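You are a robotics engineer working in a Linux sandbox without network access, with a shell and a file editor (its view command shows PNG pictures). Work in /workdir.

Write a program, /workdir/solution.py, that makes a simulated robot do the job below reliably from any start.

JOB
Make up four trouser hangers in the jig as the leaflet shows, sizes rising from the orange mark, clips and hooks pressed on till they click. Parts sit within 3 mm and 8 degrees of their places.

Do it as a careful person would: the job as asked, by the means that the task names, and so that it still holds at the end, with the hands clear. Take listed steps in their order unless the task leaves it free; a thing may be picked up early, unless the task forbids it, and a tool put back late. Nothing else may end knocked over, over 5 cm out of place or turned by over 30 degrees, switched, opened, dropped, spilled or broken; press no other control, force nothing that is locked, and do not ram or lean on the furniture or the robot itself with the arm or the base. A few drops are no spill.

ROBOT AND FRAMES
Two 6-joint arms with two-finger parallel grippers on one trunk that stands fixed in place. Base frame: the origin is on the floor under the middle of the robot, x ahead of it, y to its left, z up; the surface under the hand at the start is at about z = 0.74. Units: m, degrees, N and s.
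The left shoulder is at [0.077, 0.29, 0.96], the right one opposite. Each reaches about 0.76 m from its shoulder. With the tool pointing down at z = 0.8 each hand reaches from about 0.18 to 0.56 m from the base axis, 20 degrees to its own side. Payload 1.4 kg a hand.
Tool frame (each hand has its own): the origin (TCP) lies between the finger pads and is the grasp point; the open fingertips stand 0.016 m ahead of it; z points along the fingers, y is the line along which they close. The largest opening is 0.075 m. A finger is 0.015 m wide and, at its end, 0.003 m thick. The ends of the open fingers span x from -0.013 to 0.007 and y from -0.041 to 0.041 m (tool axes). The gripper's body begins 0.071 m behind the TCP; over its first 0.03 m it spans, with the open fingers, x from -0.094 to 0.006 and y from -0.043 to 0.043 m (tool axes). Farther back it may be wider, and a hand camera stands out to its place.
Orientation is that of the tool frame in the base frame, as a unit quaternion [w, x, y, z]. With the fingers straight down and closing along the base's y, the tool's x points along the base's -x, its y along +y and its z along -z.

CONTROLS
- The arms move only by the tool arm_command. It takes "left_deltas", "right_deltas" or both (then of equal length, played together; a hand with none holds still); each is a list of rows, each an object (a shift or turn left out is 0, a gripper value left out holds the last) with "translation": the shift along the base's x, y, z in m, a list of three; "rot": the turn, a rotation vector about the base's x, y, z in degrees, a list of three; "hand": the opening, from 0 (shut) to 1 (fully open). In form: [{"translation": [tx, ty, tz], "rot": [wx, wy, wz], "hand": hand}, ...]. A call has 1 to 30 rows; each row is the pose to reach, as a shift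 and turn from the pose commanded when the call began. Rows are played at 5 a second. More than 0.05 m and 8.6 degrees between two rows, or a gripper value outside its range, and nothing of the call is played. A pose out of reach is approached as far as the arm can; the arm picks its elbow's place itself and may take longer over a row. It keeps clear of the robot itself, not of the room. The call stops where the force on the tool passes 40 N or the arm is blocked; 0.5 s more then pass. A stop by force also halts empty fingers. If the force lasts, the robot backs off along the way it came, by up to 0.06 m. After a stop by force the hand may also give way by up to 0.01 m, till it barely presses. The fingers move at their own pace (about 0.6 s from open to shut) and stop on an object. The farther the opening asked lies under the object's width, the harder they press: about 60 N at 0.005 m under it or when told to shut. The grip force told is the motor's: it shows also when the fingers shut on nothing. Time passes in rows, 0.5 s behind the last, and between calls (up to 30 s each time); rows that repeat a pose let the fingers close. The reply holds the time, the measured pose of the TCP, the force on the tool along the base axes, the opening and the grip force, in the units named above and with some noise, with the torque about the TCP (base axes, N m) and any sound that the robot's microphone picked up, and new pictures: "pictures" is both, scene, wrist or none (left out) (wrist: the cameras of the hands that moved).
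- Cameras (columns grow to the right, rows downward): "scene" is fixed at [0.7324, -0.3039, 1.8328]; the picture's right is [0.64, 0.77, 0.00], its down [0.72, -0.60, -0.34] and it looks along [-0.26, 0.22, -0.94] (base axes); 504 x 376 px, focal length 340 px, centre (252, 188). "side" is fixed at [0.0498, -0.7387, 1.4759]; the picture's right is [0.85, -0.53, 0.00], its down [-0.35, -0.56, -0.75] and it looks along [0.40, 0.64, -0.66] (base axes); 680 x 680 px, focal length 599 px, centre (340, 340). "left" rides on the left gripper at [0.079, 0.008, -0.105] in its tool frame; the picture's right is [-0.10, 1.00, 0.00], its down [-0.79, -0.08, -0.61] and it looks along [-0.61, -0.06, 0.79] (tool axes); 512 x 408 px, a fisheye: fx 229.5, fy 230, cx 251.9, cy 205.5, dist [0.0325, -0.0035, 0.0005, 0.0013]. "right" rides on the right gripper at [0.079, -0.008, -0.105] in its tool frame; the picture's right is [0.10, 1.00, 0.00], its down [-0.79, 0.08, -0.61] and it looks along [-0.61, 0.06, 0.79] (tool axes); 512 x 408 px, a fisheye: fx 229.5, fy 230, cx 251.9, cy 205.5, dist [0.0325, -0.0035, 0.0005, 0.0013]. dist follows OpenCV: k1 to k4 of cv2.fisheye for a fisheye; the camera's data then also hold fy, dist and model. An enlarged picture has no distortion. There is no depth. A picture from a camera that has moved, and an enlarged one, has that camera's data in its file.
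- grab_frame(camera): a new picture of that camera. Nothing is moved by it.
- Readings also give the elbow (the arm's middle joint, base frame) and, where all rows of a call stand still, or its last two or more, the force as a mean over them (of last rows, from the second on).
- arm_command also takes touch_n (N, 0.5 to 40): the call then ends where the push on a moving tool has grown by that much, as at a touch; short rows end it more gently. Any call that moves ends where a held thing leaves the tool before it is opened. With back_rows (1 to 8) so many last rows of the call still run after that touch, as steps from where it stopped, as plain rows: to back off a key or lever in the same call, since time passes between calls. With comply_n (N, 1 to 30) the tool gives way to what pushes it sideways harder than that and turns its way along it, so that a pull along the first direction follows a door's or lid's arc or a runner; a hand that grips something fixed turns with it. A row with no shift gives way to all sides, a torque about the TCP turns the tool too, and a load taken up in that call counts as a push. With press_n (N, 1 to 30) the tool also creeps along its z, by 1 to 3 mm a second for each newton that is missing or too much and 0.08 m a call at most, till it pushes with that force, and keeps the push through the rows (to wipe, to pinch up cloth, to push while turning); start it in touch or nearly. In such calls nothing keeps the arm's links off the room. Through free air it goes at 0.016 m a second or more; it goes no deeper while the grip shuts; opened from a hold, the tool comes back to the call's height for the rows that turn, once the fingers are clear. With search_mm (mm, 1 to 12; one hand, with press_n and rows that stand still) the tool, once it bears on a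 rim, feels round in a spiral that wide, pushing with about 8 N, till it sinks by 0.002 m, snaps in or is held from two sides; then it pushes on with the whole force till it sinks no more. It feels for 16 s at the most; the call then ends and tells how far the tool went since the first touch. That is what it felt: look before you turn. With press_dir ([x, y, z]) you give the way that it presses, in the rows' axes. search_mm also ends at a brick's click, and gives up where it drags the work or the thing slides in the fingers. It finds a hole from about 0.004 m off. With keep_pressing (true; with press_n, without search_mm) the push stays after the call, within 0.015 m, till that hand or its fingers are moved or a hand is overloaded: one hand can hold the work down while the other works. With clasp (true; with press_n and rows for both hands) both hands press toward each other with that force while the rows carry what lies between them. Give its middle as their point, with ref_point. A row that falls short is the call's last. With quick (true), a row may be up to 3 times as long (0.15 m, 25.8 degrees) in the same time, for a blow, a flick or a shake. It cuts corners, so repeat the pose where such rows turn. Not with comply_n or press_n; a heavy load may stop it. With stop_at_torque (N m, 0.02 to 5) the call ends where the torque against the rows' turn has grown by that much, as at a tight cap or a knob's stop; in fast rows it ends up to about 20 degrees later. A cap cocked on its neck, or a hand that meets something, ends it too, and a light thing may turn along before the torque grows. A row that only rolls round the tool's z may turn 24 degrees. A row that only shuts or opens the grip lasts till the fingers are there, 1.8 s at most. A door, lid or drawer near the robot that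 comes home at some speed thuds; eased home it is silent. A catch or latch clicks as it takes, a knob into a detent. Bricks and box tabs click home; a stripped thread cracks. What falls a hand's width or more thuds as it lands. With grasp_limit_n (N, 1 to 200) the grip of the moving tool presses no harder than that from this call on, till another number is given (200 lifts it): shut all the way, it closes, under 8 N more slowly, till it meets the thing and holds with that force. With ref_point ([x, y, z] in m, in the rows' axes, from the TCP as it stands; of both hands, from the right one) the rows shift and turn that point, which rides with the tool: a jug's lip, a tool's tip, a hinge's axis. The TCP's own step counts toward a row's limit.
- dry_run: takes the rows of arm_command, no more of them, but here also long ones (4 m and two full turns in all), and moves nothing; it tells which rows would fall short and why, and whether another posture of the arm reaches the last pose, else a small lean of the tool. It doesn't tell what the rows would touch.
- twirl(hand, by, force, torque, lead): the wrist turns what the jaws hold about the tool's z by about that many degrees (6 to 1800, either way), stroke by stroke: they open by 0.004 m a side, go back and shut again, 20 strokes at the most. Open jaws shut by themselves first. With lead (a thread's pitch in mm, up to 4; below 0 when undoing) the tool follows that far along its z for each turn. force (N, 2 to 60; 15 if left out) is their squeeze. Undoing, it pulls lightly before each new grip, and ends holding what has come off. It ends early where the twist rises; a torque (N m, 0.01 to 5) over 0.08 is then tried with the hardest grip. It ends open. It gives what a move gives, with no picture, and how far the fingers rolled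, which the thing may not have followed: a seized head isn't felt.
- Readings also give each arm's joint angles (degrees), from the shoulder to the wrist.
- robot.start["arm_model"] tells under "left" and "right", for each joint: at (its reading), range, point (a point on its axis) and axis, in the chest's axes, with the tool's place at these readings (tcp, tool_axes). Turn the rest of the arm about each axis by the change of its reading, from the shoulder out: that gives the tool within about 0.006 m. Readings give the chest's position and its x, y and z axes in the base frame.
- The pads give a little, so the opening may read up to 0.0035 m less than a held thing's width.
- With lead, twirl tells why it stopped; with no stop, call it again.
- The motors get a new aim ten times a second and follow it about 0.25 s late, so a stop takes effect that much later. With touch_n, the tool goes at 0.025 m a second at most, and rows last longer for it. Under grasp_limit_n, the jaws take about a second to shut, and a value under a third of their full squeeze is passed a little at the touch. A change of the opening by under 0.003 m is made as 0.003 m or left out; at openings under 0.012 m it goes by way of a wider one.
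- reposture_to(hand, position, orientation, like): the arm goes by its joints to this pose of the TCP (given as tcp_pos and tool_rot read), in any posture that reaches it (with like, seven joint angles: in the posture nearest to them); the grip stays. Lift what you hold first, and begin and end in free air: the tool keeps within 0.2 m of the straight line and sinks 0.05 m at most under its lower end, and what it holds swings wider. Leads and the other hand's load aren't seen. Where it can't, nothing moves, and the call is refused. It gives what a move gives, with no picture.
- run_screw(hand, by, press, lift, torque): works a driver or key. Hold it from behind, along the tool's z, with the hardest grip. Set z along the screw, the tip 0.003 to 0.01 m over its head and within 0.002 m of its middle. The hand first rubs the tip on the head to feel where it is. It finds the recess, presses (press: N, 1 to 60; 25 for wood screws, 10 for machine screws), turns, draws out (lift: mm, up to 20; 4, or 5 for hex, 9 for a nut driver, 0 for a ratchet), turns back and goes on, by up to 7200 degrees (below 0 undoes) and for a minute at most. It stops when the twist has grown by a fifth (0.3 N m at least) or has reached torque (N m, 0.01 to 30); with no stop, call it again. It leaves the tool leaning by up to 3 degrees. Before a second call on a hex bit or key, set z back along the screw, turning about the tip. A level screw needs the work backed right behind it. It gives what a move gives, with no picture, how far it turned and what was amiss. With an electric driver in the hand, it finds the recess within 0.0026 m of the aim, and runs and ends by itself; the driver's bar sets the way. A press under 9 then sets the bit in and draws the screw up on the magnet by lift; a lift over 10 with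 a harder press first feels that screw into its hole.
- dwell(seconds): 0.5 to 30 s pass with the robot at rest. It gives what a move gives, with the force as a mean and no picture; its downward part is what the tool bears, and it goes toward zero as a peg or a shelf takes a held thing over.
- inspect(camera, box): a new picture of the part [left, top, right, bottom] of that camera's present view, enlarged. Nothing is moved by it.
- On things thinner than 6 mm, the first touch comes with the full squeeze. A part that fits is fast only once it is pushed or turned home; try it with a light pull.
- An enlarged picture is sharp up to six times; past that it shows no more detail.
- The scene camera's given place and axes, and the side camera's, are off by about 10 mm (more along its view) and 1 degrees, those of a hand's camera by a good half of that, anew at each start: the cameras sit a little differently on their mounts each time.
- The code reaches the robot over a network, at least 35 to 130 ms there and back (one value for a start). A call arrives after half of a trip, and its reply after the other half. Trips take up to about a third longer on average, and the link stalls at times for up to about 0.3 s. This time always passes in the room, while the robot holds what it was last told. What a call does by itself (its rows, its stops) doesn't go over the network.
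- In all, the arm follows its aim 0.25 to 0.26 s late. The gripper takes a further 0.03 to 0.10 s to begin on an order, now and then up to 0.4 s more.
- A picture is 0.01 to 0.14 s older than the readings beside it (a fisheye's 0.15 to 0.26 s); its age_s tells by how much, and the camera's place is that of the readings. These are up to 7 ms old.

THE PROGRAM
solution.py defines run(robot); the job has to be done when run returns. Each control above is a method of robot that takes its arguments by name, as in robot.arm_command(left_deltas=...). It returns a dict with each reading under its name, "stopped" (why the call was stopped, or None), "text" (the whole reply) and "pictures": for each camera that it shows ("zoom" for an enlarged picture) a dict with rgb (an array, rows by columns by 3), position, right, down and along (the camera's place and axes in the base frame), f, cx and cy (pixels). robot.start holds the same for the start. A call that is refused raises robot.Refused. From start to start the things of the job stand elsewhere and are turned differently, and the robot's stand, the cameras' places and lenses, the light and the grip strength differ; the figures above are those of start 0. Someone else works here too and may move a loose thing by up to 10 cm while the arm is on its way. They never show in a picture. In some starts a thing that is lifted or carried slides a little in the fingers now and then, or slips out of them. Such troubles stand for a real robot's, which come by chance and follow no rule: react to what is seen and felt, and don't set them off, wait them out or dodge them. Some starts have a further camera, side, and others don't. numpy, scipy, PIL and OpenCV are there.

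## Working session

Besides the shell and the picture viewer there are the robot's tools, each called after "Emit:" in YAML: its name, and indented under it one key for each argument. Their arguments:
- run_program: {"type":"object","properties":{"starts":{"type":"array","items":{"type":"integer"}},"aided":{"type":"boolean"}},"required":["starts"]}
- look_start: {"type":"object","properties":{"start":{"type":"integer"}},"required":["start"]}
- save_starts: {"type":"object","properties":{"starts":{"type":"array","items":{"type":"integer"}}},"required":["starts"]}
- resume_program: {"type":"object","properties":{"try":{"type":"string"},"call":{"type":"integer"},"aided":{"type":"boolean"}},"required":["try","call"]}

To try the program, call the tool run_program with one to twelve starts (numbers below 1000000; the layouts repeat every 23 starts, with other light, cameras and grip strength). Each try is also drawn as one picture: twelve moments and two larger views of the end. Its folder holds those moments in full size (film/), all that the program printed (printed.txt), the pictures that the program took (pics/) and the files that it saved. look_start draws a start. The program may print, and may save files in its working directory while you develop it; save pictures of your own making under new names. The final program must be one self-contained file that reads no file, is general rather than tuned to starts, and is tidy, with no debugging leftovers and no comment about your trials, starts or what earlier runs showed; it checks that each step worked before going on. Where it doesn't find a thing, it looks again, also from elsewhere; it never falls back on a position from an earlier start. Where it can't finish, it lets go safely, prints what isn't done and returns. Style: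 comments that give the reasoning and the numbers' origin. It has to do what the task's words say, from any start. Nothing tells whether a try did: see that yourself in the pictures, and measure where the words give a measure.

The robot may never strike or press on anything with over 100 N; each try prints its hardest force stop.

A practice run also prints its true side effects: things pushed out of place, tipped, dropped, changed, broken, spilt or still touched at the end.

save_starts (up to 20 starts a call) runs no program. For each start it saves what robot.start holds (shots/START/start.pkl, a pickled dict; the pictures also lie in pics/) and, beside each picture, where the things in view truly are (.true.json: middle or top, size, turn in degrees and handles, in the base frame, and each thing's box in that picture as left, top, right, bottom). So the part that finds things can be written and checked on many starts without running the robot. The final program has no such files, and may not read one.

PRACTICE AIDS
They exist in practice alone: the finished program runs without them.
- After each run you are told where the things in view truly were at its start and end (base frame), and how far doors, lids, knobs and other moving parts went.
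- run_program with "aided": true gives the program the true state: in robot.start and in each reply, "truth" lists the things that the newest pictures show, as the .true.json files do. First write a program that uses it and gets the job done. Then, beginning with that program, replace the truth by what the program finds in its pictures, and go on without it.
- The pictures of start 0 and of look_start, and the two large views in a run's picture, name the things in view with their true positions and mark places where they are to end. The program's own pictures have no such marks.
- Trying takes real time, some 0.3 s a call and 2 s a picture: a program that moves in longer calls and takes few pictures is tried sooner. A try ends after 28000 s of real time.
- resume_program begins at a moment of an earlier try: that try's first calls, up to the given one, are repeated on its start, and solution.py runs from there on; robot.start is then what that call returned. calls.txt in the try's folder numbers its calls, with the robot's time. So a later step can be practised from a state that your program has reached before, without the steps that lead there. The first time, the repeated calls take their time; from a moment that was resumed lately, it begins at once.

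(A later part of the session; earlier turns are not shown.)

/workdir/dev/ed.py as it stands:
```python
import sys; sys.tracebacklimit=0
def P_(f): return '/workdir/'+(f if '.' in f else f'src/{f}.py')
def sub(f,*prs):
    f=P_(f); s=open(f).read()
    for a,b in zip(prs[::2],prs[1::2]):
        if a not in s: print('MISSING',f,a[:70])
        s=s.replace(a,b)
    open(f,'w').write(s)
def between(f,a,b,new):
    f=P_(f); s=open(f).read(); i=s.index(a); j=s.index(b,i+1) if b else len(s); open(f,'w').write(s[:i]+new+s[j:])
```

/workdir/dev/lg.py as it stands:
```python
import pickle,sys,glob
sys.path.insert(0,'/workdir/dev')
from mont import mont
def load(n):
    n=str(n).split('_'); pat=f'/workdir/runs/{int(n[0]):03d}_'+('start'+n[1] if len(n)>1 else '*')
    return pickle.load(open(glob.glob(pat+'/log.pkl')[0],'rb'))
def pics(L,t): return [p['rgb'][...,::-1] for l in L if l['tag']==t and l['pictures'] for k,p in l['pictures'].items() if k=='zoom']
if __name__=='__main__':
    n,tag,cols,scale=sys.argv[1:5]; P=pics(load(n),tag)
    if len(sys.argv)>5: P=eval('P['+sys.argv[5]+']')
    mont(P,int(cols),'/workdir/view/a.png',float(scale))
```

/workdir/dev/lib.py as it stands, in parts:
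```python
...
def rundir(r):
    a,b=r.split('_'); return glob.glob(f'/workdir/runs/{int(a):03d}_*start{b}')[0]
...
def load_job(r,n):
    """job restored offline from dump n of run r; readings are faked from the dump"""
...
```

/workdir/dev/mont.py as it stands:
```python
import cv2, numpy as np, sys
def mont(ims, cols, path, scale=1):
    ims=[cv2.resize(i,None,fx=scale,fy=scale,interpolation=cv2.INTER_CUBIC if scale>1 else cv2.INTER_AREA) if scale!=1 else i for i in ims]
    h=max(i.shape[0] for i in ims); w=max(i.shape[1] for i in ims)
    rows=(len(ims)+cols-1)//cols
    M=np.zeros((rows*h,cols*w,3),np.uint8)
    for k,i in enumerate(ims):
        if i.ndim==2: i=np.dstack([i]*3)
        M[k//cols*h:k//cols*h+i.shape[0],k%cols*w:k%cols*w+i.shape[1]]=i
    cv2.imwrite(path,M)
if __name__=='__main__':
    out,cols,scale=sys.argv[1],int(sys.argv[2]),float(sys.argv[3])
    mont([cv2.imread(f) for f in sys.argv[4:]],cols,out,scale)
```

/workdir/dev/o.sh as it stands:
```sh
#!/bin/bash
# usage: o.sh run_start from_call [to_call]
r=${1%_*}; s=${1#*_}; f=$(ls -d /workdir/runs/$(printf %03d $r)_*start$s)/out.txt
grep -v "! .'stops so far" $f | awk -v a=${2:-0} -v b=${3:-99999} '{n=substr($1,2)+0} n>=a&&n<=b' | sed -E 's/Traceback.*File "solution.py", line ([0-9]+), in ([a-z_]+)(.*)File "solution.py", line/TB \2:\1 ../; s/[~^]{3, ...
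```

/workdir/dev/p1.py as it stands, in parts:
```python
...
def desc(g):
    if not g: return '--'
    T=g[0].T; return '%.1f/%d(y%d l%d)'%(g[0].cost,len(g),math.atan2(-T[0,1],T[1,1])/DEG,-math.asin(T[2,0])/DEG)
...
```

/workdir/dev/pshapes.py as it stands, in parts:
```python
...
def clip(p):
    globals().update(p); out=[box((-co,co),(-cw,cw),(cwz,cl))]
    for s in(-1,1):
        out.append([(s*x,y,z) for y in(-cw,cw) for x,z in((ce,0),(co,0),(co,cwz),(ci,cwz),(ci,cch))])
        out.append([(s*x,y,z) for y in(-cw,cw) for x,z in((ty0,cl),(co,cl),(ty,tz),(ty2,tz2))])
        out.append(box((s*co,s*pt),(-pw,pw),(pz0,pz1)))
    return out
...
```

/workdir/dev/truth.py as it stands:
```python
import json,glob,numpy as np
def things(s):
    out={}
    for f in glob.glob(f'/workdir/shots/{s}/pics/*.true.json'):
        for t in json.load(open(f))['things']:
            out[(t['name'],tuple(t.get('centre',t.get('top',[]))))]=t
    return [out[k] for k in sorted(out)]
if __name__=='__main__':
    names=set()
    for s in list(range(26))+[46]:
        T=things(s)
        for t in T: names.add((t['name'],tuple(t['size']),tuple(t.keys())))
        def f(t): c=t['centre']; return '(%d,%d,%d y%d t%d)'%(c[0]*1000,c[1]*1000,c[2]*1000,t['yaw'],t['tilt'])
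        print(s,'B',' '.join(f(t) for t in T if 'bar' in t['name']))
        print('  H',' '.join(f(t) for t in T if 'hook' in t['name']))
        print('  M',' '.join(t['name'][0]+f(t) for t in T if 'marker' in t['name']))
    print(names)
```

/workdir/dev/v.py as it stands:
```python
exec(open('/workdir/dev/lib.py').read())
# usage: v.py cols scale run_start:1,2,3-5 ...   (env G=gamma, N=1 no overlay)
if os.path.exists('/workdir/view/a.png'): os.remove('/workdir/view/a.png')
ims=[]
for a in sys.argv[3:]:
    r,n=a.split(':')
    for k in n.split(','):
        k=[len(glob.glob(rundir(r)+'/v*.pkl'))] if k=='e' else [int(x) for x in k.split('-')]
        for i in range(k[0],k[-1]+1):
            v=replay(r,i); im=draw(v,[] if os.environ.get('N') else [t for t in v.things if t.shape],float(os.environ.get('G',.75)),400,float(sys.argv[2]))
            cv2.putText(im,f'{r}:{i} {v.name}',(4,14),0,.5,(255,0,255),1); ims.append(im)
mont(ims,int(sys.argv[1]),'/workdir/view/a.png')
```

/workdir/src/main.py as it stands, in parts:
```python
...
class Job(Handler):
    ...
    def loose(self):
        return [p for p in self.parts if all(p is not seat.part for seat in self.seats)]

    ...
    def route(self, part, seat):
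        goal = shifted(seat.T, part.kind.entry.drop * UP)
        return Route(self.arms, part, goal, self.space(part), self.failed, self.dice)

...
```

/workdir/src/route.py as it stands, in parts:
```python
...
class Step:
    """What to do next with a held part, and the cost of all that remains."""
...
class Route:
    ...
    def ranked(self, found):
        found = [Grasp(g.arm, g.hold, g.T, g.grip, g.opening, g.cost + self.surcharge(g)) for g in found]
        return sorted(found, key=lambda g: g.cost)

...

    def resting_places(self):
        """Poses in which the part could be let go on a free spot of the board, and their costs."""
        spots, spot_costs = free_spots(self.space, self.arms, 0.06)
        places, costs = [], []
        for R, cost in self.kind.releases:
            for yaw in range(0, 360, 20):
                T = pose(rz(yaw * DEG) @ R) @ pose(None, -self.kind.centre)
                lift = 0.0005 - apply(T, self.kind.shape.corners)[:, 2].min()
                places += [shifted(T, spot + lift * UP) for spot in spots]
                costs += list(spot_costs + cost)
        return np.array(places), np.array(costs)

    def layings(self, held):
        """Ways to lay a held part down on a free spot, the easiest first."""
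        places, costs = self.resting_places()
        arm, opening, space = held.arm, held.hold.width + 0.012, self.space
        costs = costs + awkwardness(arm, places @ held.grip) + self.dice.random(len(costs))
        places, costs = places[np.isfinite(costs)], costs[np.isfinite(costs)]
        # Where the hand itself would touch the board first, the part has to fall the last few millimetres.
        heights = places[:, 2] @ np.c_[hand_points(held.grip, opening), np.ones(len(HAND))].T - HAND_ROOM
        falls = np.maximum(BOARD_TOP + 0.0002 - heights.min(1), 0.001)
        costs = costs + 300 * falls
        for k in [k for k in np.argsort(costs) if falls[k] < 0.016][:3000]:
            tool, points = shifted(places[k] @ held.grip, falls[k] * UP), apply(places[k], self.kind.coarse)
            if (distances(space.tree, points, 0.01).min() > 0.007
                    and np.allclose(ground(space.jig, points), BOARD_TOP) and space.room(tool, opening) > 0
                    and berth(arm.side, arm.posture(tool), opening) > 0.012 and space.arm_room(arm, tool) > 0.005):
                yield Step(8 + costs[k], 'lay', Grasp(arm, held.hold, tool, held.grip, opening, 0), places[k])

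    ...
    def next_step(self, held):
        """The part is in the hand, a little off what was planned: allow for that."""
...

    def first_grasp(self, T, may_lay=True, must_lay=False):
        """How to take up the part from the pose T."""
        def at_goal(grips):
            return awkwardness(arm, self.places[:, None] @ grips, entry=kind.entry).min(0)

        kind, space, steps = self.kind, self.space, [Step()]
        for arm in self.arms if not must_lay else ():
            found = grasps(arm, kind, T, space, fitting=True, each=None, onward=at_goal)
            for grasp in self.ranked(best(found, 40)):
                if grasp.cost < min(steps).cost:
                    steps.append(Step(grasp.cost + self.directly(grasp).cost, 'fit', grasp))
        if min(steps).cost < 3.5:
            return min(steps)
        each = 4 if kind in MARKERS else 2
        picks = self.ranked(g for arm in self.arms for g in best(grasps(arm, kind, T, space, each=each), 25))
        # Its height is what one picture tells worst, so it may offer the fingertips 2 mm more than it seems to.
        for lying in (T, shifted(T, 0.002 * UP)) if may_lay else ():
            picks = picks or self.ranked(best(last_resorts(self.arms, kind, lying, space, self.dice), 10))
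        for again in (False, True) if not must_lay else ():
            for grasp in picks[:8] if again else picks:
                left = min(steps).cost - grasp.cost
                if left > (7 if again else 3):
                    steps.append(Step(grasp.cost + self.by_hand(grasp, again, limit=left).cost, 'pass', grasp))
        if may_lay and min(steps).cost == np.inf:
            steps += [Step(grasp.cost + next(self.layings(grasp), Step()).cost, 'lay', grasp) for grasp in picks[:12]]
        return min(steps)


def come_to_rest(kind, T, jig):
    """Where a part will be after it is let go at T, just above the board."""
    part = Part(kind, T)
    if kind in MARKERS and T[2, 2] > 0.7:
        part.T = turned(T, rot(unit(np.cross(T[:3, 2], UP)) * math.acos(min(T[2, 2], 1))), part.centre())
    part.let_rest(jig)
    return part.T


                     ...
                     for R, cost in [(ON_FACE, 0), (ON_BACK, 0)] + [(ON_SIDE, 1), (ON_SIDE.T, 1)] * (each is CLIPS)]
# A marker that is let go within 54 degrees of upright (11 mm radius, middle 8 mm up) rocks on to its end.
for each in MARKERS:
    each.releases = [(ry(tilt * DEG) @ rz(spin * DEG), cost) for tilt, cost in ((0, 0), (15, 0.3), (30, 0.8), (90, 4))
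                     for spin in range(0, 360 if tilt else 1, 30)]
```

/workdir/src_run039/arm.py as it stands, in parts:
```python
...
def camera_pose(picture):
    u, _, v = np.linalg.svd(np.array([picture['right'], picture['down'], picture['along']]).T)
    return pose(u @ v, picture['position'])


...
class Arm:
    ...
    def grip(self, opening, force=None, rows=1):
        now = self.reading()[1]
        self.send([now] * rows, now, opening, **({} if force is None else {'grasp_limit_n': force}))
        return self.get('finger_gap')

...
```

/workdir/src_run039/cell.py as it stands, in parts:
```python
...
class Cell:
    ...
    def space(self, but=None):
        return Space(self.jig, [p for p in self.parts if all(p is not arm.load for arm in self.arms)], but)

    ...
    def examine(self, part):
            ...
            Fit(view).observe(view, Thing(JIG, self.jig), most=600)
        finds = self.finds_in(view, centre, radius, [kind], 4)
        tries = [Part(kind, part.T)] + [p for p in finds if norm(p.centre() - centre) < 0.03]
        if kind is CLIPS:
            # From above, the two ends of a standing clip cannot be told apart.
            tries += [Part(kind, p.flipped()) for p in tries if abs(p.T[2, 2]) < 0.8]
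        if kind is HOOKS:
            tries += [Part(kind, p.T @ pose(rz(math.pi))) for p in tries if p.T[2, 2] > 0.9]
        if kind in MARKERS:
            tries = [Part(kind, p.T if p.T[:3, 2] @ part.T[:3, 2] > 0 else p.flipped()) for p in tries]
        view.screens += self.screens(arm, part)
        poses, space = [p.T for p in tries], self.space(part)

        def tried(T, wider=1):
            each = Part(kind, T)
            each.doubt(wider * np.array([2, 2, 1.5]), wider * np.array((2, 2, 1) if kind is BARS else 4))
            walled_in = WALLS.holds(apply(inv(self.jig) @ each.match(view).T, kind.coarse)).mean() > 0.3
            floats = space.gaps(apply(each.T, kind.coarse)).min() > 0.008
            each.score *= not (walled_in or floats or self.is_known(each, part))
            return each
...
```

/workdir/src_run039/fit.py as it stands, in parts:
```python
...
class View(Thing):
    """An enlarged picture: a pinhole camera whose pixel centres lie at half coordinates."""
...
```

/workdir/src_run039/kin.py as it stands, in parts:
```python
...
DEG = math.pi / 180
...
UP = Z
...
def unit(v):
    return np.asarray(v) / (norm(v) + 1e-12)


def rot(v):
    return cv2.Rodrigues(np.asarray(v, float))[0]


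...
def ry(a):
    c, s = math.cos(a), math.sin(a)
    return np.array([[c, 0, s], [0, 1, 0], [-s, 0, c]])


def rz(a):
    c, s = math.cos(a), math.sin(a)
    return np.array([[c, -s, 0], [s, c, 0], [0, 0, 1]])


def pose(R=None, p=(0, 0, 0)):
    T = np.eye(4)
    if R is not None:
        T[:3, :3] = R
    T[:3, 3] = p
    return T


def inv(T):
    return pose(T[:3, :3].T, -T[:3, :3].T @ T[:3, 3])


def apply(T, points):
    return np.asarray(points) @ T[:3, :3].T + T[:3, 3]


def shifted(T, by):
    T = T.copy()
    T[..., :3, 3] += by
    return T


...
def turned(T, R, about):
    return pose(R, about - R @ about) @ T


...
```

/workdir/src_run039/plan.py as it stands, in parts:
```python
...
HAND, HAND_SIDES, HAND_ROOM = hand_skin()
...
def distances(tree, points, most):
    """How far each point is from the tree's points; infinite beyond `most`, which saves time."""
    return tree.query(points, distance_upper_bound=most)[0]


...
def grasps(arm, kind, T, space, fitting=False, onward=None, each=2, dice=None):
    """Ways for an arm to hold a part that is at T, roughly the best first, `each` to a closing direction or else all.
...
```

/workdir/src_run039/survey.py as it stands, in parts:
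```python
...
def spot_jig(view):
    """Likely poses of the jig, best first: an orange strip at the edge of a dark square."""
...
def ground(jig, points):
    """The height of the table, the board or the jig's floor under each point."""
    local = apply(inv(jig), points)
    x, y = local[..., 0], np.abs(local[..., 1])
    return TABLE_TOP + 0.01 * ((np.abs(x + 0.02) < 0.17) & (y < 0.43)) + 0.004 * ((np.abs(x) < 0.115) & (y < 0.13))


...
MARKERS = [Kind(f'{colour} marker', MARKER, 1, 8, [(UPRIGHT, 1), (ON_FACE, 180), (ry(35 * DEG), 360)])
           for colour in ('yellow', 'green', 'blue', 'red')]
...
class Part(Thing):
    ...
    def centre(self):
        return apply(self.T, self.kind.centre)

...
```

```bash
cd /workdir && head -30 src/kin.py && python3 - <<'E'
exec(open('/workdir/dev/ed.py').read())
sub('route','''    def resting_places(self):''','''    @functools.cached_property
    def resting_places(self):''','self.resting_places()','self.resting_places',
'''        if may_lay and min(steps).cost == np.inf:
            steps += [Step(grasp.cost + next(self.layings(grasp), Step()).cost, 'lay', grasp) for grasp in picks[:12]]
''','''        if may_lay and min(steps).cost == np.inf:
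            picks = picks[:12] + (self.turning_picks(T) if kind in MARKERS and T[2, 2] < 0.7 else [])
            steps += [Step(grasp.cost + next(self.layings(grasp), Step()).cost, 'lay', grasp) for grasp in picks]
''','''    def first_grasp(self, T,''','''    def turning_picks(self, T):
        """A marker is turned by taking it with one lean and laying it with another: the best grasp for each lean."""
        found = self.ranked(g for arm in self.arms for g in grasps(arm, self.kind, T, self.space, each=None))
        return list({(g.arm, *np.round(10 * g.grip[2, :3])): g for g in reversed(found)}.values())

    def first_grasp(self, T,''',
'''    if kind in MARKERS and T[2, 2] > 0.7:
        part.T = turned(T, rot(unit(np.cross(T[:3, 2], UP)) * math.acos(min(T[2, 2], 1))), part.centre())
''','''    if kind in MARKERS:
        tilt = math.acos(min(T[2, 2], 1)) - 90 * DEG * (T[2, 2] < 0.7)
        part.T = turned(T, rot(unit(np.cross(T[:3, 2], UP)) * tilt), part.centre())
''',
'''# A marker that is let go within 54 degrees of upright (11 mm radius, middle 8 mm up) rocks on to its end.
for each in MARKERS:
    each.releases = [(ry(tilt * DEG) @ rz(spin * DEG), cost) for tilt, cost in ((0, 0), (15, 0.3), (30, 0.8), (90, 4))
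                     for spin in range(0, 360 if tilt else 1, 30)]''',
'''# A marker (11 mm radius, middle 8 mm up) that is let go within 54 degrees of an end rocks on to it, else on its side.
for each in MARKERS:
    each.releases = [(ry(tilt * DEG) @ rz(spin * DEG), cost)
                     for tilt, cost in ((0, 0), (15, 0.3), (30, 0.8), (40, 2), (90, 5), (105, 5.3), (115, 6))
                     for spin in range(0, 360 if tilt else 1, 30)]''')
E
grep -n "^import\|^from" src/*.py
```

```text
"""Makes up four trouser hangers in the jig, in the leaflet's order: bars, left clips, right clips, size markers, hooks.

The arms' readings are some millimetres and degrees off, while a hook's pin has half a millimetre of play. So the
program knows the shapes of the jig, the parts and its own fingers, and fits their edges to pictures: first to
calibrate each arm against the jig, then to see each part where it lies, in the fingers and in its seat.
A small planner chooses the grasps. A part that lies the wrong way goes from hand to hand, or is laid down anew.

Lengths are in metres and angles in radians, unless a name or a comment says mm or degrees. Poses are 4 x 4 matrices.
"""
import contextlib
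import itertools
import math
import time

import cv2
import numpy as np
from numpy.linalg import norm
from scipy.linalg import block_diag
from scipy.spatial import ConvexHull, cKDTree
from scipy.spatial.distance import cdist
from scipy.spatial.transform import Rotation

# ---------------------------------------------------------------- poses
DEG = math.pi / 180
X, Y, Z = np.eye(3)
UP = Z
DOWN = np.diag([-1.0, 1, -1])  # the tool's axes with the fingers straight down


def unit(v):
src/kin.py:10:import contextlib
src/kin.py:11:import itertools
src/kin.py:12:import math
src/kin.py:13:import time
src/kin.py:15:import cv2
src/kin.py:16:import numpy as np
src/kin.py:17:from numpy.linalg import norm
src/kin.py:18:from scipy.linalg import block_diag
src/kin.py:19:from scipy.spatial import ConvexHull, cKDTree
src/kin.py:20:from scipy.spatial.distance import cdist
src/kin.py:21:from scipy.spatial.transform import Rotation
```

```bash
cd /workdir && python3 - <<'E'
exec(open('/workdir/dev/ed.py').read())
sub('kin','import contextlib\nimport itertools','import contextlib\nimport functools\nimport itertools')
E
cd dev && cat > x263.py <<'E'
from lib import *
import resource
print(len(HAND))
def sim(job,seat,part,T,n=5):
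    for it in range(n):
        part.T=T; r=job.route(part,seat); t=time.time(); s=r.first_grasp(T); t1=time.time()-t
        tilt=np.degrees(np.arccos(np.clip(T[2,2],-1,1)))
        if s.what!='lay': print('   tilt %d'%tilt,s.what,round(s.cost,1),'%.1fs'%t1); return
        t=time.time(); s2=r.next_step(s.grasp); t2=time.time()-t
        if s2.what!='lay': print('   tilt %d'%tilt,'then',s2.what); return
        print('   tilt %d'%tilt,apply(inv(job.jig),apply(T,part.kind.centre))*1000,round(s.cost,1),desc(s.grasp),'->',round(s2.cost,1),desc(s2.grasp),'tilt %d'%np.degrees(np.arccos(np.clip(s2.place[2,2],-1,1))),'fall %.1f'%(1000*((s2.grasp.T@inv(s2.grasp.grip))[2,3]-s2.place[2,3])),'%.1f %.1fs'%(t1,t2))
        T=come_to_rest(part.kind,s2.place,job.jig)
for r,n in (('39_262',570),('39_262',584),('39_262',615)):
    job,seat=load_job(r,n); part=[p for p in job.loose() if p.kind is seat.kind][0]
    print(r,n); sim(job,seat,part,part.T)
print(resource.getrusage(0).ru_maxrss/1000)
E
python3 x263.py 2>&1 | cut -c1-220
```

```text
1414
39_262 570
   tilt 89 [ 171.03 -325.99    1.12] 14.9 R hold[0. 0. 9.] w22 y-6 l20 t0 -> 20.6 R hold[0. 0. 9.] w22 y-100 l19 t0 tilt 90 fall 1.0 2.8 1.3s
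   tilt 90 fit 5.5 0.2s
39_262 584
   tilt 89 [  98.01 -201.02   11.  ] 11.8 R hold[0. 0. 9.] w22 y40 l-5 t0 -> 11.5 R hold[0. 0. 9.] w22 y40 l54 t0 tilt 29 fall 1.0 3.9 0.4s
   tilt 0 fit 0.0 0.3s
39_262 615
   tilt 179 [  77.78 -309.94    8.36] 16.4 R hold[0. 0. 9.] w22 y-59 l-20 t0 -> 36.0 R hold[0. 0. 9.] w22 y99 l54 t0 tilt 105 fall 1.0 4.1 2.0s
   tilt 90 [ 100. -200.   11.] 12.6 R hold[0. 0. 9.] w22 y100 l0 t0 -> 12.5 R hold[0. 0. 9.] w22 y-40 l49 t0 tilt 40 fall 1.0 5.0 0.4s
   tilt 0 fit 0.0 0.3s
300.492
```

```bash
cd /workdir/dev && cat > x264.py <<'E'
from lib import *
from multiprocessing import Pool
def stage(r):
    for f in sorted(glob.glob(rundir(r)+'/d*.pkl')):
        d=pickle.load(open(f,'rb'))
        if d['seat']==13: return int(f[-8:-4])
def one(a):
    r,k=a; rng=np.random.default_rng(k)
    job,seat=load_job(r,stage(r)); part=[p for p in job.loose() if p.kind is seat.kind][0]
    sp=job.space(part)
    while True:
        xy=rng.uniform([-0.22,-0.42],[0.18,0.42])
        R=rz(rng.uniform(0,6.3))@ry((90 if k%2 else 180)*DEG)@rz(rng.uniform(0,6.3))
        c=apply(job.jig,[*xy,0]); T=pose(R,c+0.02*UP)@pose(None,-part.kind.centre)
        P=apply(T,part.kind.coarse); g=ground(job.jig,P)
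        T=shifted(T,(g.max()-P[:,2].min())*UP)
        if np.ptp(g)<1e-4 and abs(xy[1])>0.17 and distances(sp.tree,apply(T,part.kind.coarse),0.02).min()>0.008: break
    o=[r,'%d %d'%tuple(xy*1000)]; t=time.time()
    for it in range(6):
        part.T=T; rt=job.route(part,seat); s=rt.first_grasp(T)
        o.append('%d'%np.degrees(np.arccos(np.clip(T[2,2],-1,1))))
        if s.what!='lay': o.append(str(s.what)); break
        s2=rt.next_step(s.grasp)
        if s2.what!='lay': o.append('then '+str(s2.what)); break
        T=come_to_rest(part.kind,s2.place,job.jig)
    return ' '.join(o)+' (%.0fs)'%(time.time()-t)
with Pool(os.cpu_count()) as p:
    for o in p.imap(one,[(r,k+10*i) for i,r in enumerate(('39_262','39_253','39_254','39_273','39_258','39_269')) for k in range(8)]): print(o,flush=True)
E
nproc; OMP_NUM_THREADS=1 timeout 550 python3 x264.py 2>&1 | cut -c1-220
```

```text
2
39_262 -2 365 180 90 0 fit (18s)
39_262 -15 378 90 0 fit (7s)
39_262 20 191 180 90 0 fit (16s)
39_262 73 -324 90 0 fit (5s)
39_262 -80 -232 180 90 0 fit (20s)
39_262 -46 398 90 0 fit (8s)
39_262 51 -316 180 90 fit (7s)
39_262 178 245 90 0 fit (5s)
39_253 -14 -305 180 90 0 fit (14s)
39_253 -160 359 90 0 fit (5s)
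39_253 -119 375 180 90 fit (8s)
39_253 125 298 90 90 fit (4s)
39_253 38 198 180 90 0 fit (15s)
39_253 8 -297 90 fit (0s)
39_253 28 -401 180 90 0 fit (15s)
39_253 118 -284 90 0 fit (4s)
39_254 -99 -358 180 90 0 fit (16s)
39_254 32 403 90 fit (0s)
39_254 -36 409 180 90 0 fit (14s)
39_254 41 296 90 0 fit (5s)
39_254 -19 -244 180 90 fit (7s)
39_254 -219 -257 90 0 fit (6s)
39_254 -23 -223 180 90 0 fit (15s)
39_254 -102 372 90 fit (0s)
39_273 -29 -172 180 90 0 fit (15s)
39_273 50 -386 90 90 fit (5s)
39_273 54 396 180 90 0 fit (15s)
39_273 101 -402 90 fit (0s)
39_273 -218 312 180 90 fit (7s)
39_273 51 -285 90 0 fit (5s)
39_273 42 364 180 90 0 fit (14s)
39_273 -106 173 90 0 fit (8s)
39_258 56 354 180 90 0 fit (22s)
39_258 -79 175 90 0 fit (9s)
39_258 37 271 180 90 0 fit (19s)
39_258 40 -383 90 0 fit (7s)
39_258 -170 -203 180 90 0 fit (17s)
39_258 -135 -408 90 0 fit (5s)
39_258 -15 208 180 90 0 fit (23s)
39_258 76 213 90 0 fit (8s)
39_269 94 280 180 90 fit (7s)
39_269 94 -237 90 0 fit (6s)
39_269 0 393 180 90 fit (9s)
39_269 -215 183 90 90 0 fit (11s)
39_269 -162 -274 180 90 0 fit (13s)
39_269 -22 212 90 0 fit (6s)
39_269 70 -405 180 90 0 fit (13s)
39_269 123 211 90 0 fit (5s)
```

```bash
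cd /workdir && for s in 272 254; do echo == $s; grep -E "TROUBLE|===" runs/039_start$s/out.txt | awk '/===/{l=$0;next}{if(l){print l;l=""}print}' | cut -c1-150; done
```

```text
== 272
c132 p41 === bring out clip
c134 p42 TROUBLE a clip is not where it was take_up<bring_out
c141 p43 === bring out clip
c143 p44 TROUBLE a clip is not where it was take_up<bring_out
c201 p57 === bar 2
c209 p59 TROUBLE the fingers did not close on the part as planned close_on<pick<take_up<advance<fill_seats
c221 p61 TROUBLE the fingers did not close on the part as planned close_on<pick<take_up<advance<fill_seats
c233 p63 TROUBLE a bar is not what it seemed close_on<pick<take_up<advance<fill_seats
c254 p69 TROUBLE a bar is hard to see pick<take_up<advance<fill_seats
c258 p70 TROUBLE a bar is not where it was take_up<advance<fill_seats
c282 p74 TROUBLE the fingers did not close on the part as planned close_on<pick<take_up<advance<fill_seats
c294 p76 TROUBLE the fingers did not close on the part as planned close_on<pick<take_up<advance<fill_seats
c301 p77 TROUBLE the left arm was stopped (a pose is out of reach) follow<travel<travel<pick<take_up<advance<fill_seats
c308 p78 TROUBLE the left arm was stopped (a pose is out of reach) follow<travel<travel<pick<take_up<advance<fill_seats
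c315 p79 TROUBLE the left arm was stopped (a pose is out of reach) follow<travel<travel<pick<take_up<advance<fill_seats
c325 p81 TROUBLE a bar is not what it seemed close_on<pick<take_up<advance<fill_seats
c370 p90 === bar 1
c373 p91 TROUBLE the left arm was stopped (a pose is out of reach) follow<travel<pick<take_up<advance<fill_seats
c380 p92 TROUBLE the left arm was stopped (a pose is out of reach) follow<travel<travel<pick<take_up<advance<fill_seats
c386 p93 TROUBLE the left arm was stopped (a pose is out of reach) follow<travel<travel<pick<take_up<advance<fill_seats
c427 p101 === left clip 4
c429 p102 TROUBLE a clip is not where it was take_up<advance<fill_seats
c487 p112 === left clip 3
c489 p113 TROUBLE a clip is not where it was take_up<advance<fill_seats
c593 p132 === left clip 1
c595 p133 TROUBLE a clip is not where it was take_up<advance<fill_seats
c840 p179 === red marker
c843 p180 TROUBLE a red marker is not where it was take_up<advance<fill_seats
c903 p195 === green marker
c905 p196 TROUBLE a green marker is not where it was take_up<advance<fill_seats
c937 p204 === yellow marker
c939 p205 TROUBLE a yellow marker is not where it was take_up<advance<fill_seats
== 254
c142 p35 === bar 1
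c159 p39 TROUBLE the fingers did not close on the part as planned close_on<hand_over<advance<fill_seats
c170 p41 TROUBLE the fingers did not close on the part as planned close_on<hand_over<advance<fill_seats
c181 p43 TROUBLE the fingers did not close on the part as planned close_on<hand_over<advance<fill_seats
c726 p156 === hook 4
c754 p162 TROUBLE the fingers did not close on the part as planned close_on<hand_over<advance<fill_seats
c765 p164 TROUBLE the fingers did not close on the part as planned close_on<hand_over<advance<fill_seats
c776 p167 TROUBLE the fingers did not close on the part as planned close_on<hand_over<advance<fill_seats
c805 p175 TROUBLE a pin is not seen over its hole thread<fit<advance<fill_seats
c822 p180 TROUBLE a pin is not seen over its hole thread<fit<advance<fill_seats
c947 p196 TROUBLE a pose is out of reach joints_for<line<thread<fit<advance<fill_seats
c1185 p240 === hook 2
c1206 p244 TROUBLE the fingers did not close on the part as planned close_on<hand_over<advance<fill_seats
```

```bash
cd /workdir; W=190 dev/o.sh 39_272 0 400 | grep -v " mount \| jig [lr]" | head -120
```

```text
c23 p1 fixture 0.04 [0 0 0 0 0 0]
c23 p1 fixture 0.03 [0 0 0 0 0 0]
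c23 p1 survey ba37 ba24 ba13 cl68 cl68 cl67 cl64 cl50 cl30 cl24 cl21 ye72 gr73 bl15 re72 ho23 ho20 ho20 ho20
c54 p15 NOTE propped 21 35
c54 p15 NOTE leaning 35 29
c54 p15 examine bar [1 21] [14.3 -17.2 15.7] at [156.7 -32.5 27.1] [0.9 0.1 -0.4] 14.5
c57 p16 NOTE propped 1 2
c57 p16 NOTE leaning 1 2
c57 p16 examine bar [1] [0 0 0] at [104.2 19.7 14.3] [0 0 1] 0.0
c60 p17 NOTE propped 7 35
c60 p17 NOTE leaning 35 32
c60 p17 examine bar [2 7] [-1.8 -8.8 17.6] at [159.6 -143.4 26] [1 -0.1 0.1] 16.2
c62 p18 NOTE leaning 0 2
c62 p18 examine clip [0 0] [0 0 0] at [-4.5 -342.3 11.4] [0.1 1 -0] -1.0
c64 p19 NOTE leaning 1 1
c64 p19 examine clip [1 1] [0 0 0] at [-45.8 156.1 11.1] [-1 -0.2 0.1] -1.7
c66 p20 NOTE leaning 1 1
c66 p20 examine clip [1 1] [0 0 -0.1] at [-5.3 192.4 9.7] [-1 -0 0] 0.1
c68 p21 NOTE leaning 0 1
c68 p21 examine blue marker [0] [0 0 0] at [174.8 -212.2 -1.8] [0 0 1] 0.0
c70 p22 NOTE leaning 0 1
c70 p22 examine hook [0] [0 0 0] at [99.9 -377 6.1] [1 -0 -0.1] -0.4
c72 p23 NOTE leaning 1 1
c72 p23 examine hook [1] [0 0 -0] at [-130 108.2 8.9] [1 -0 -0.1] 0.0
c74 p24 NOTE leaning 2 1
c74 p24 examine hook [2] [0 0 -0] at [-21.6 209.8 6.6] [-1 0 -0.1] 0.0
c76 p25 NOTE leaning 3 3
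c76 p25 examine hook [3] [0 0 -0] at [-31.8 215.6 6.6] [-1 -0 -0.1] 0.0
c78 p26 candidate clip 0.57
c80 p26 examine clip [64 64 40 41] [-0.8 3 -1.1] at [-175.1 -288.7 8.6] [-1 -0 0.1] -1.3
c80 p27 candidate clip 0.38
c82 p27 NOTE leaning 1 26
c82 p27 examine clip [1 4] [8.7 -1.8 0.6] at [-44.8 -312.7 29.7] [-0.1 0 1] 2.9
c84 p28 candidate clip 0.57
c86 p28 examine clip [58 58 35 35] [-0.4 1.1 -0] at [-158.7 -165 9.3] [-1 0 0] 1.0
c86 p29 candidate clip 0.4
c88 p29 examine clip [57 57 33 33] [3.6 1.3 -0.8] at [-32.1 -162.3 8.3] [-1 -0 0] -0.8
c93 p30 candidate bar 0.33
c95 p30 NOTE propped 50 50
c95 p30 examine bar [50 46] [-1.8 -0.3 -0.5] at [-236.9 121.8 -0] [0.1 -0 1] -1.3
c97 p31 candidate bar 0.66
c99 p31 examine bar [85 86] [-2.2 4 0.2] at [-45.6 292.7 10.7] [-0 -0 1] -0.4
c99 p32 candidate bar 0.64
c101 p32 NOTE propped 75 75
c101 p32 examine bar [75 75] [-2.7 4.1 -0] at [-150.3 293 10.1] [0 0 1] -0.2
c101 p33 candidate bar 0.38
c103 p33 NOTE propped 50 51
c103 p33 examine bar [50 52] [0.6 0.3 0] at [-202.8 271.4 0.1] [-1 -0 0] 0.3
c103 p34 candidate bar 0.37
c105 p34 NOTE propped 35 48
c105 p34 examine bar [35] [2 3.4 42.8] at [-245 240.6 42.8] [-1 -0.2 0] 27.4
c107 p35 candidate bar 0.62
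c109 p35 NOTE propped 62 0
c109 p35 examine bar [62 64] [-3.4 -1.2 -0.9] at [-230.7 371 0.1] [-1 0 0] 1.9
c111 p36 candidate blue marker 0.61
c113 p36 examine blue marker [80 81] [-1.6 0.3 -0.2] at [142.8 -309.9 8.4] [0 0 1] 2.4
c120 p37 candidate hook 0.48
c122 p37 examine hook [64 64] [0.2 1.1 -1.1] at [147.4 182.2 4.5] [1 -0.1 -0.1] -1.9
c124 p38 candidate hook 0.54
c126 p38 examine hook [68 68] [0.5 -0 -1.1] at [162.3 261.4 -2.5] [1 -0.1 0.1] -1.4
c126 p39 candidate hook 0.48
c128 p39 examine hook [63 64] [0.2 -2.9 -1.2] at [61 227.5 4.7] [1 0.1 -0.1] -2.4
c130 p40 candidate hook 0.5
c132 p40 examine hook [64 65] [1 -2.1 -1.6] at [67.7 399.4 4] [1 0.1 -0.1] -2.4
c132 p41 === bring out clip
c134 p41 NOTE leaning 0 0
c134 p41 examine clip [0 0] [0 0 0] at [82.9 -113.7 13] [-1 0 0] -0.1
c134 p42 TROUBLE a clip is not where it was take_up<bring_out
c139 p42 candidate clip 0.57
c141 p42 examine clip [50 50 38 39] [0.4 -1.4 0.8] at [143.5 -200.5 9.7] [-1 0 -0] -0.5
c141 p43 === bring out clip
c143 p43 NOTE leaning 1 1
c143 p43 examine clip [1 1] [0 0 0] at [-16.3 -82.8 13] [-1 -0 -0] -0.8
c143 p44 TROUBLE a clip is not where it was take_up<bring_out
c151 p44 candidate clip 0.6
c153 p44 examine clip [62 63 43 43] [2.8 -0.7 -1] at [81.3 -260.4 8.2] [-1 -0 0] -1.1
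c153 p45 === bar 4
c155 p45 examine bar [79 79] [-0.3 -1.6 -0.6] at [-45.6 291.1 10.1] [-0 -0 1] -0.3
c155 p46 route fit 0.4 L hold[0 0 32] w12 y-29 l29 t0
c157 p46 pre bar [72 72] [2.5 1.3 -0.2] [0.1 -0.4 0]
c162 p47 closed 0.0101 0.012 [-0.4 -0.1 -0.3 0.1 -0 -0.3] [0.4 -0.2 0.6]
c164 p47 held bar [66 67] [0.2 -0.2 -0.6] [0.2 -0.1 0.3]
c164 p48 step fit 0.1 L hold[0 0 32] w12 y-30 l29 t0
c167 p49 held bar [53 53] [0.5 -0.1 -0.3] [-0 -0.5 -0]
c171 p50 hop [0 0 0] [-1 0.6 0.1] -7.1 [0.4 0.3 0.2]
c172 p50 down [0.3 0.2 -0.2 -0.1 -0 0.1] [-0.8 1.6 0.2]
c175 p50 check_seat bar [72 72] [-0.8 -1 -0.2] [-0.3 -0.5 -0.1]
c175 p51 seated 1.3 [-0.3 -0.5 -0.1]
c175 p51 === bar 3
c177 p51 NOTE propped 74 74
c177 p51 examine bar [74 74] [-0.9 -2.9 0.1] at [-150.8 290 10.2] [-0 -0 1] -0.1
c177 p52 route fit 0.1 L hold[0 0 32] w12 y-74 l20 t0
c179 p52 pre bar [71 69] [3 0.1 -0.5] [0.2 0.2 -0.3]
c182 p53 closed 0.0096 0.012 [0.2 -0.6 -0.1 -0.2 -0.1 -0.1] [-0.2 -0.6 0.8]
c184 p53 held bar [65 65] [-0.5 1.2 -0.4] [0.3 0.1 0.1]
c184 p54 step fit 0.0 L hold[0 0 32] w12 y-75 l20 t0
c187 p55 held bar [75 74] [0 0.1 0.1] [0.2 -0 0.1]
c192 p56 hop [0 0 0] [0.1 -1.1 0.1] -4.0 [-0.1 1.7 2.9]
c197 p56 hop [0.3 0.8 -0.8] [1 1.2 -0.6] -4.7 [0.1 0.5 0.9]
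c198 p56 down [0.1 -0.5 -0.6 -0.2 -0.3 -0.8] [0.1 -0.4 4.7]
c201 p56 check_seat bar [76 75] [0.8 0.1 -0.6] [-0.1 -0.1 0]
c201 p57 seated 1.0 [-0.1 -0.1 0]
c201 p57 === bar 2
c203 p57 NOTE propped 46 47
c203 p57 examine bar [46 48] [7.1 -1.5 -0.3] at [-229.6 121.4 -0.3] [0.1 -0 1] -1.3
c203 p58 route fit 1.3 L hold[0 0 32] w12 y29 l-10 t2
c205 p58 pre bar [32 33] [-3.3 0.5 0] [0.2 1.2 0.1]
c209 p59 closed 0.0 0.012 [-0.7 0.2 -0.9 0.2 -0 -0] [0.6 0.2 0.3]
c209 p59 TROUBLE the fingers did not close on the part as planned close_on<pick<take_up
c214 p59 NOTE propped 51 49
c214 p59 examine bar [51 47] [2.3 -1 -0] at [-230.5 120.8 -0.4] [0.1 -0 1] -1.4
c214 p60 route fit 1.5 R hold[0 0 32] w12 y-29 l-10 t0
c217 p60 pre bar [33 34] [-3.4 0.5 -0.1] [0.1 0.6 -0.1]
c221 p61 closed 0.0 0.012 [0.7 0.7 -0.4 -0.3 0.3 -0.1] [0.3 0.4 -1.1]
c221 p61 TROUBLE the fingers did not close on the part as planned close_on<pick<take_up
c226 p61 NOTE propped 44 42
c226 p61 NOTE leaning 44 45
c226 p61 examine bar [44] [4.6 -0.6 0] at [-229.3 120.9 -0.5] [-0 -0 1] -1.2
c226 p62 route fit 2.6 L hold[0 0 32] w12 y44 l-29 t0
c229 p62 pre bar [43 43] [-2.7 0.1 0] [-0 -0.3 0.1]
```

```bash
cd /workdir && W=190 dev/o.sh 39_272 0 54 | grep -v " mount "; ls runs/039_start272/pics | head -30; grep -h "fixture" runs/03[4-9]_start*/out.txt | awk '{print $4}' | sort -n | uniq -c | head -12; sed -n 1,110p src/survey.py
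```

```text
c23 p1 fixture 0.04 [0 0 0 0 0 0]
c23 p1 fixture 0.03 [0 0 0 0 0 0]
c23 p1 survey ba37 ba24 ba13 cl68 cl68 cl67 cl64 cl50 cl30 cl24 cl21 ye72 gr73 bl15 re72 ho23 ho20 ho20 ho20
c26 p2 jig left 0.54 [18.9 -72.5 -6.1 3 1.3 -10.3] 16
c28 p3 jig left 0.37 [22.8 -9.4 7.2 0.4 4.4 -0.9] 30
c30 p4 jig left 0.6 [24.6 -20.7 6.8 1.8 4.4 -1] 35
c32 p5 jig left 0.58 [0.3 3.2 -0.7 -0.3 -0.3 -0.2] 2
c34 p6 jig left 0.69 [0.2 -0.9 -1.1 0.1 -0.4 0.1] 2
c36 p7 jig left 0.6 [-0.9 0.3 0.6 -0.2 0.2 -0.4] 3
c38 p8 jig left 0.56 [-0.3 -1.2 1.4 -0 -0 -0] 2
c41 p9 jig right 0.51 [-22.4 -10.2 -4.2 -1 3.5 -7] 9
c43 p10 jig right 0.42 [16.6 8.4 7 -3.9 -0.2 -0.6] 26
c45 p11 jig right 0.59 [-5.2 3.1 -1.7 -0.8 -1.4 -0.5] 12
c47 p12 jig right 0.51 [1.8 8.2 0.5 -1.5 0.6 -0.2] 32
c49 p13 jig right 0.43 [0.5 0.5 -2.4 -0.3 -0.1 -0.1] 5
c51 p14 jig right 0.67 [2.1 4.8 -1.3 -1.3 0.4 -0.1] 23
c54 p15 NOTE propped 21 35
c54 p15 NOTE leaning 35 29
c54 p15 examine bar [1 21] [14.3 -17.2 15.7] at [156.7 -32.5 27.1] [0.9 0.1 -0.4] 14.5
000_left.json
000_left.png
000_right.json
000_right.png
000_scene.json
000_scene.png
000_side.json
000_side.png
002_zoom.json
002_zoom.png
004_zoom.json
004_zoom.png
007_zoom.json
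007_zoom.png
009_zoom.json
009_zoom.png
011_zoom.json
011_zoom.png
014_zoom.json
014_zoom.png
018_scene.json
018_scene.png
019_zoom.json
019_zoom.png
020_zoom.json
020_zoom.png
021_zoom.json
021_zoom.png
022_zoom.json
022_zoom.png
      1 0.03
      1 0.04
      2 0.51
      3 0.52
      8 0.53
      6 0.54
      8 0.55
     19 0.56
     13 0.57
      7 0.58
     11 0.59
      5 0.6

# ---------------------------------------------------------------- finding things from above
BOARD_TOP, TABLE_TOP = 0.749, 0.739


def ramp(value, zero, one):
    return np.clip((value - zero) / (one - zero), 0, 1)


def tints(rgb):
    """Log ratios red/green and green/blue, which light and shade leave alone."""
    logs = np.log(np.maximum(rgb, 0) + 6)
    return logs[..., 0] - logs[..., 1], logs[..., 1] - logs[..., 2]


def from_above(views, frame, half, pixel):
    """Pictures from one spot as a single one that looks straight down on a rectangle about `frame`.

    Rows run along the frame's x, columns along its y. Later pictures add detail to the first.
    """
    eye = apply(inv(frame), views[0].T[:3, 3])
    x, y = np.meshgrid(*(np.arange(-h, h, pixel) for h in half), indexing='ij')
    ground = apply(frame, np.dstack([x, y, np.zeros_like(x)]))
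    image = None
    for view in views:
        pixels = view.project(ground)
        rgb, shown = view.sample(view.raw, pixels).astype(np.float32), view.inside(pixels, 0)
        if image is None:
            first, image, covered = rgb, rgb.copy(), shown
        elif shown.any():
            # Each picture has its own exposure: give it the broad light of the first.
            light = [cv2.blur(a * shown[..., None], (45, 45)) + 1e-3 for a in (first, rgb)]
            image[shown] = (rgb * light[0] / light[1])[shown]
    cy, cx = (eye[:2] + half) / pixel + 0.5
    picture = {'rgb': image, 'f': eye[2] / pixel, 'cx': cx, 'cy': cy}
    top = View(picture, frame @ pose(np.array([[0, 1, 0], [1, 0, 0], [0, 0, -1]]), eye))
    top.ground, top.pixel, top.covered = ground, pixel, covered
    return top


def spot_jig(view):
    """Likely poses of the jig, best first: an orange strip at the edge of a dark square."""
    top = from_above([view], pose(None, (0.45, 0, BOARD_TOP)), (0.4, 0.5), 0.002)
    redness, light = tints(top.rgb)[0] * top.covered, np.log(top.rgb[..., 0] + 6)
    u, v = np.meshgrid(*[np.arange(-190, 191, 2)] * 2, indexing='ij')
    found = []
    for yaw in np.arange(-24, 25, 3) * DEG:
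        x, y = u * math.cos(yaw) + v * math.sin(yaw), np.abs(v * math.cos(yaw) - u * math.sin(yaw))
        strip, square = np.maximum(np.abs(x + 108) - 7, y - 70), np.maximum(np.abs(x) - 115, y - 130)
        score = 0
        for image, weight, distance in ((redness, 1, strip), (light, -0.25, square)):
            inner, outer = distance < 0, (distance > 2) & (distance < 16)
            score += weight * cv2.filter2D(image, -1, (inner / inner.sum() - outer / outer.sum()).astype(np.float32))
        best = np.unravel_index(np.argmax(score), score.shape)
        found.append((score[best], pose(rz(yaw), top.ground[best])))
    return [T for _, T in sorted(found, key=lambda f: -f[0])]


def levelled(T, z):
    return pose(rz(math.atan2(T[1, 0], T[0, 0])), (*T[:2, 3], z))


def darker_inside(inside, outside):
    """A clip is darker than what is behind it or, if it gleams beside a shadow on the wood, at least greyer."""
    darker, greyer = np.log((outside[..., 0] + 6) / (inside[..., 0] + 6)), sum(tints(outside)) - sum(tints(inside))
    return 0.15 + 0.85 * ramp(np.maximum(darker, greyer - 0.2), -0.1, 0.1)


def ground(jig, points):
    """The height of the table, the board or the jig's floor under each point."""
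    local = apply(inv(jig), points)
    x, y = local[..., 0], np.abs(local[..., 1])
    return TABLE_TOP + 0.01 * ((np.abs(x + 0.02) < 0.17) & (y < 0.43)) + 0.004 * ((np.abs(x) < 0.115) & (y < 0.13))


def off_table(jig, points):
    """Where a view from above shows the floor, or the leaflet, whose drawings are easily taken for parts."""
    x, y, _ = np.moveaxis(apply(inv(jig), points), -1, 0)
    return (x < -0.27) | (y < -0.48) | (x > 0.215) & (np.abs(y + 0.04) < 0.26)


def colour_share(name, rgb):
    """How well colours, in which the table is grey, suit a part: 0 to 1."""
    rg, gb = tints(rgb)
    if name == 'yellow marker':
        return ramp(gb - 2.2 * np.abs(rg), 0.15, 0.4)
    if name == 'green marker':
        return ramp(-rg, 0.15, 0.35) * ramp(gb, 0, 0.15)
    if name == 'blue marker':
        return ramp(-rg, 0.15, 0.35) * ramp(-gb, 0.15, 0.3)
    if name == 'red marker':
        return ramp(rg - np.abs(gb), 0.15, 0.4)
    return ramp(np.abs(rg) + np.abs(gb), 0.6, 0.35)


def darkness(top, rgb):
    """How much darker each place is than the lightest of its surroundings, 0 to 1."""
    light = np.log(rgb[..., 0] + 6)
    size = round(0.045 / top.pixel)
    return ramp(cv2.morphologyEx(light, cv2.MORPH_CLOSE, np.ones((size, size), np.uint8)) - light, 0.18, 0.45)


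def spread_out(features, count):
    """Indices of so many rows that lie far from each other."""
    chosen, gap = [], np.full(len(features), np.inf)
    for _ in range(count):
        chosen.append(int(np.argmax(gap)))
        gap = np.minimum(gap, norm(features - features[chosen[-1]], axis=1))
    return chosen
```

```bash
cd /workdir && python3 dev/v.py 1 0.8 39_272:1 && echo ok
```

```text
ok
```

```bash
cd /workdir/dev && cat > x272.py <<'E'
from lib import *
d=rundir('39_272')+'/pics/'
p=json.load(open(d+'018_scene.json')); p['rgb']=cv2.imread(d+'018_scene.png')[...,::-1].copy()
v=View(p,camera_pose(p))
for T in spot_jig(v)[:6]: print(T[:3,3],np.degrees(np.arctan2(T[1,0],T[0,0])))
a=cv2.resize(cv2.imread(d+'018_scene.png'),None,fx=1.6,fy=1.6)
b=cv2.imread('/workdir/view/a.png'); b=cv2.resize(b,(a.shape[1],b.shape[0]*a.shape[1]//b.shape[1]))
cv2.imwrite('/workdir/view/b.png',np.vstack([a,b]))
E
python3 x272.py; ls /workdir/runs/039_start272/ | grep -v "^[vd][0-9]"
```

```text
[ 0.44 -0.06  0.75] -9.0
[ 0.44 -0.06  0.75] -12.0
[ 0.44 -0.07  0.75] -14.999999999999998
[ 0.44 -0.05  0.75] -6.000000000000001
[ 0.43 -0.07  0.75] -18.0
[0.45 0.02 0.75] 0.0
calls.txt
film
film.png
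keep.pkl
out.txt
pics
printed.txt
solution.py
```

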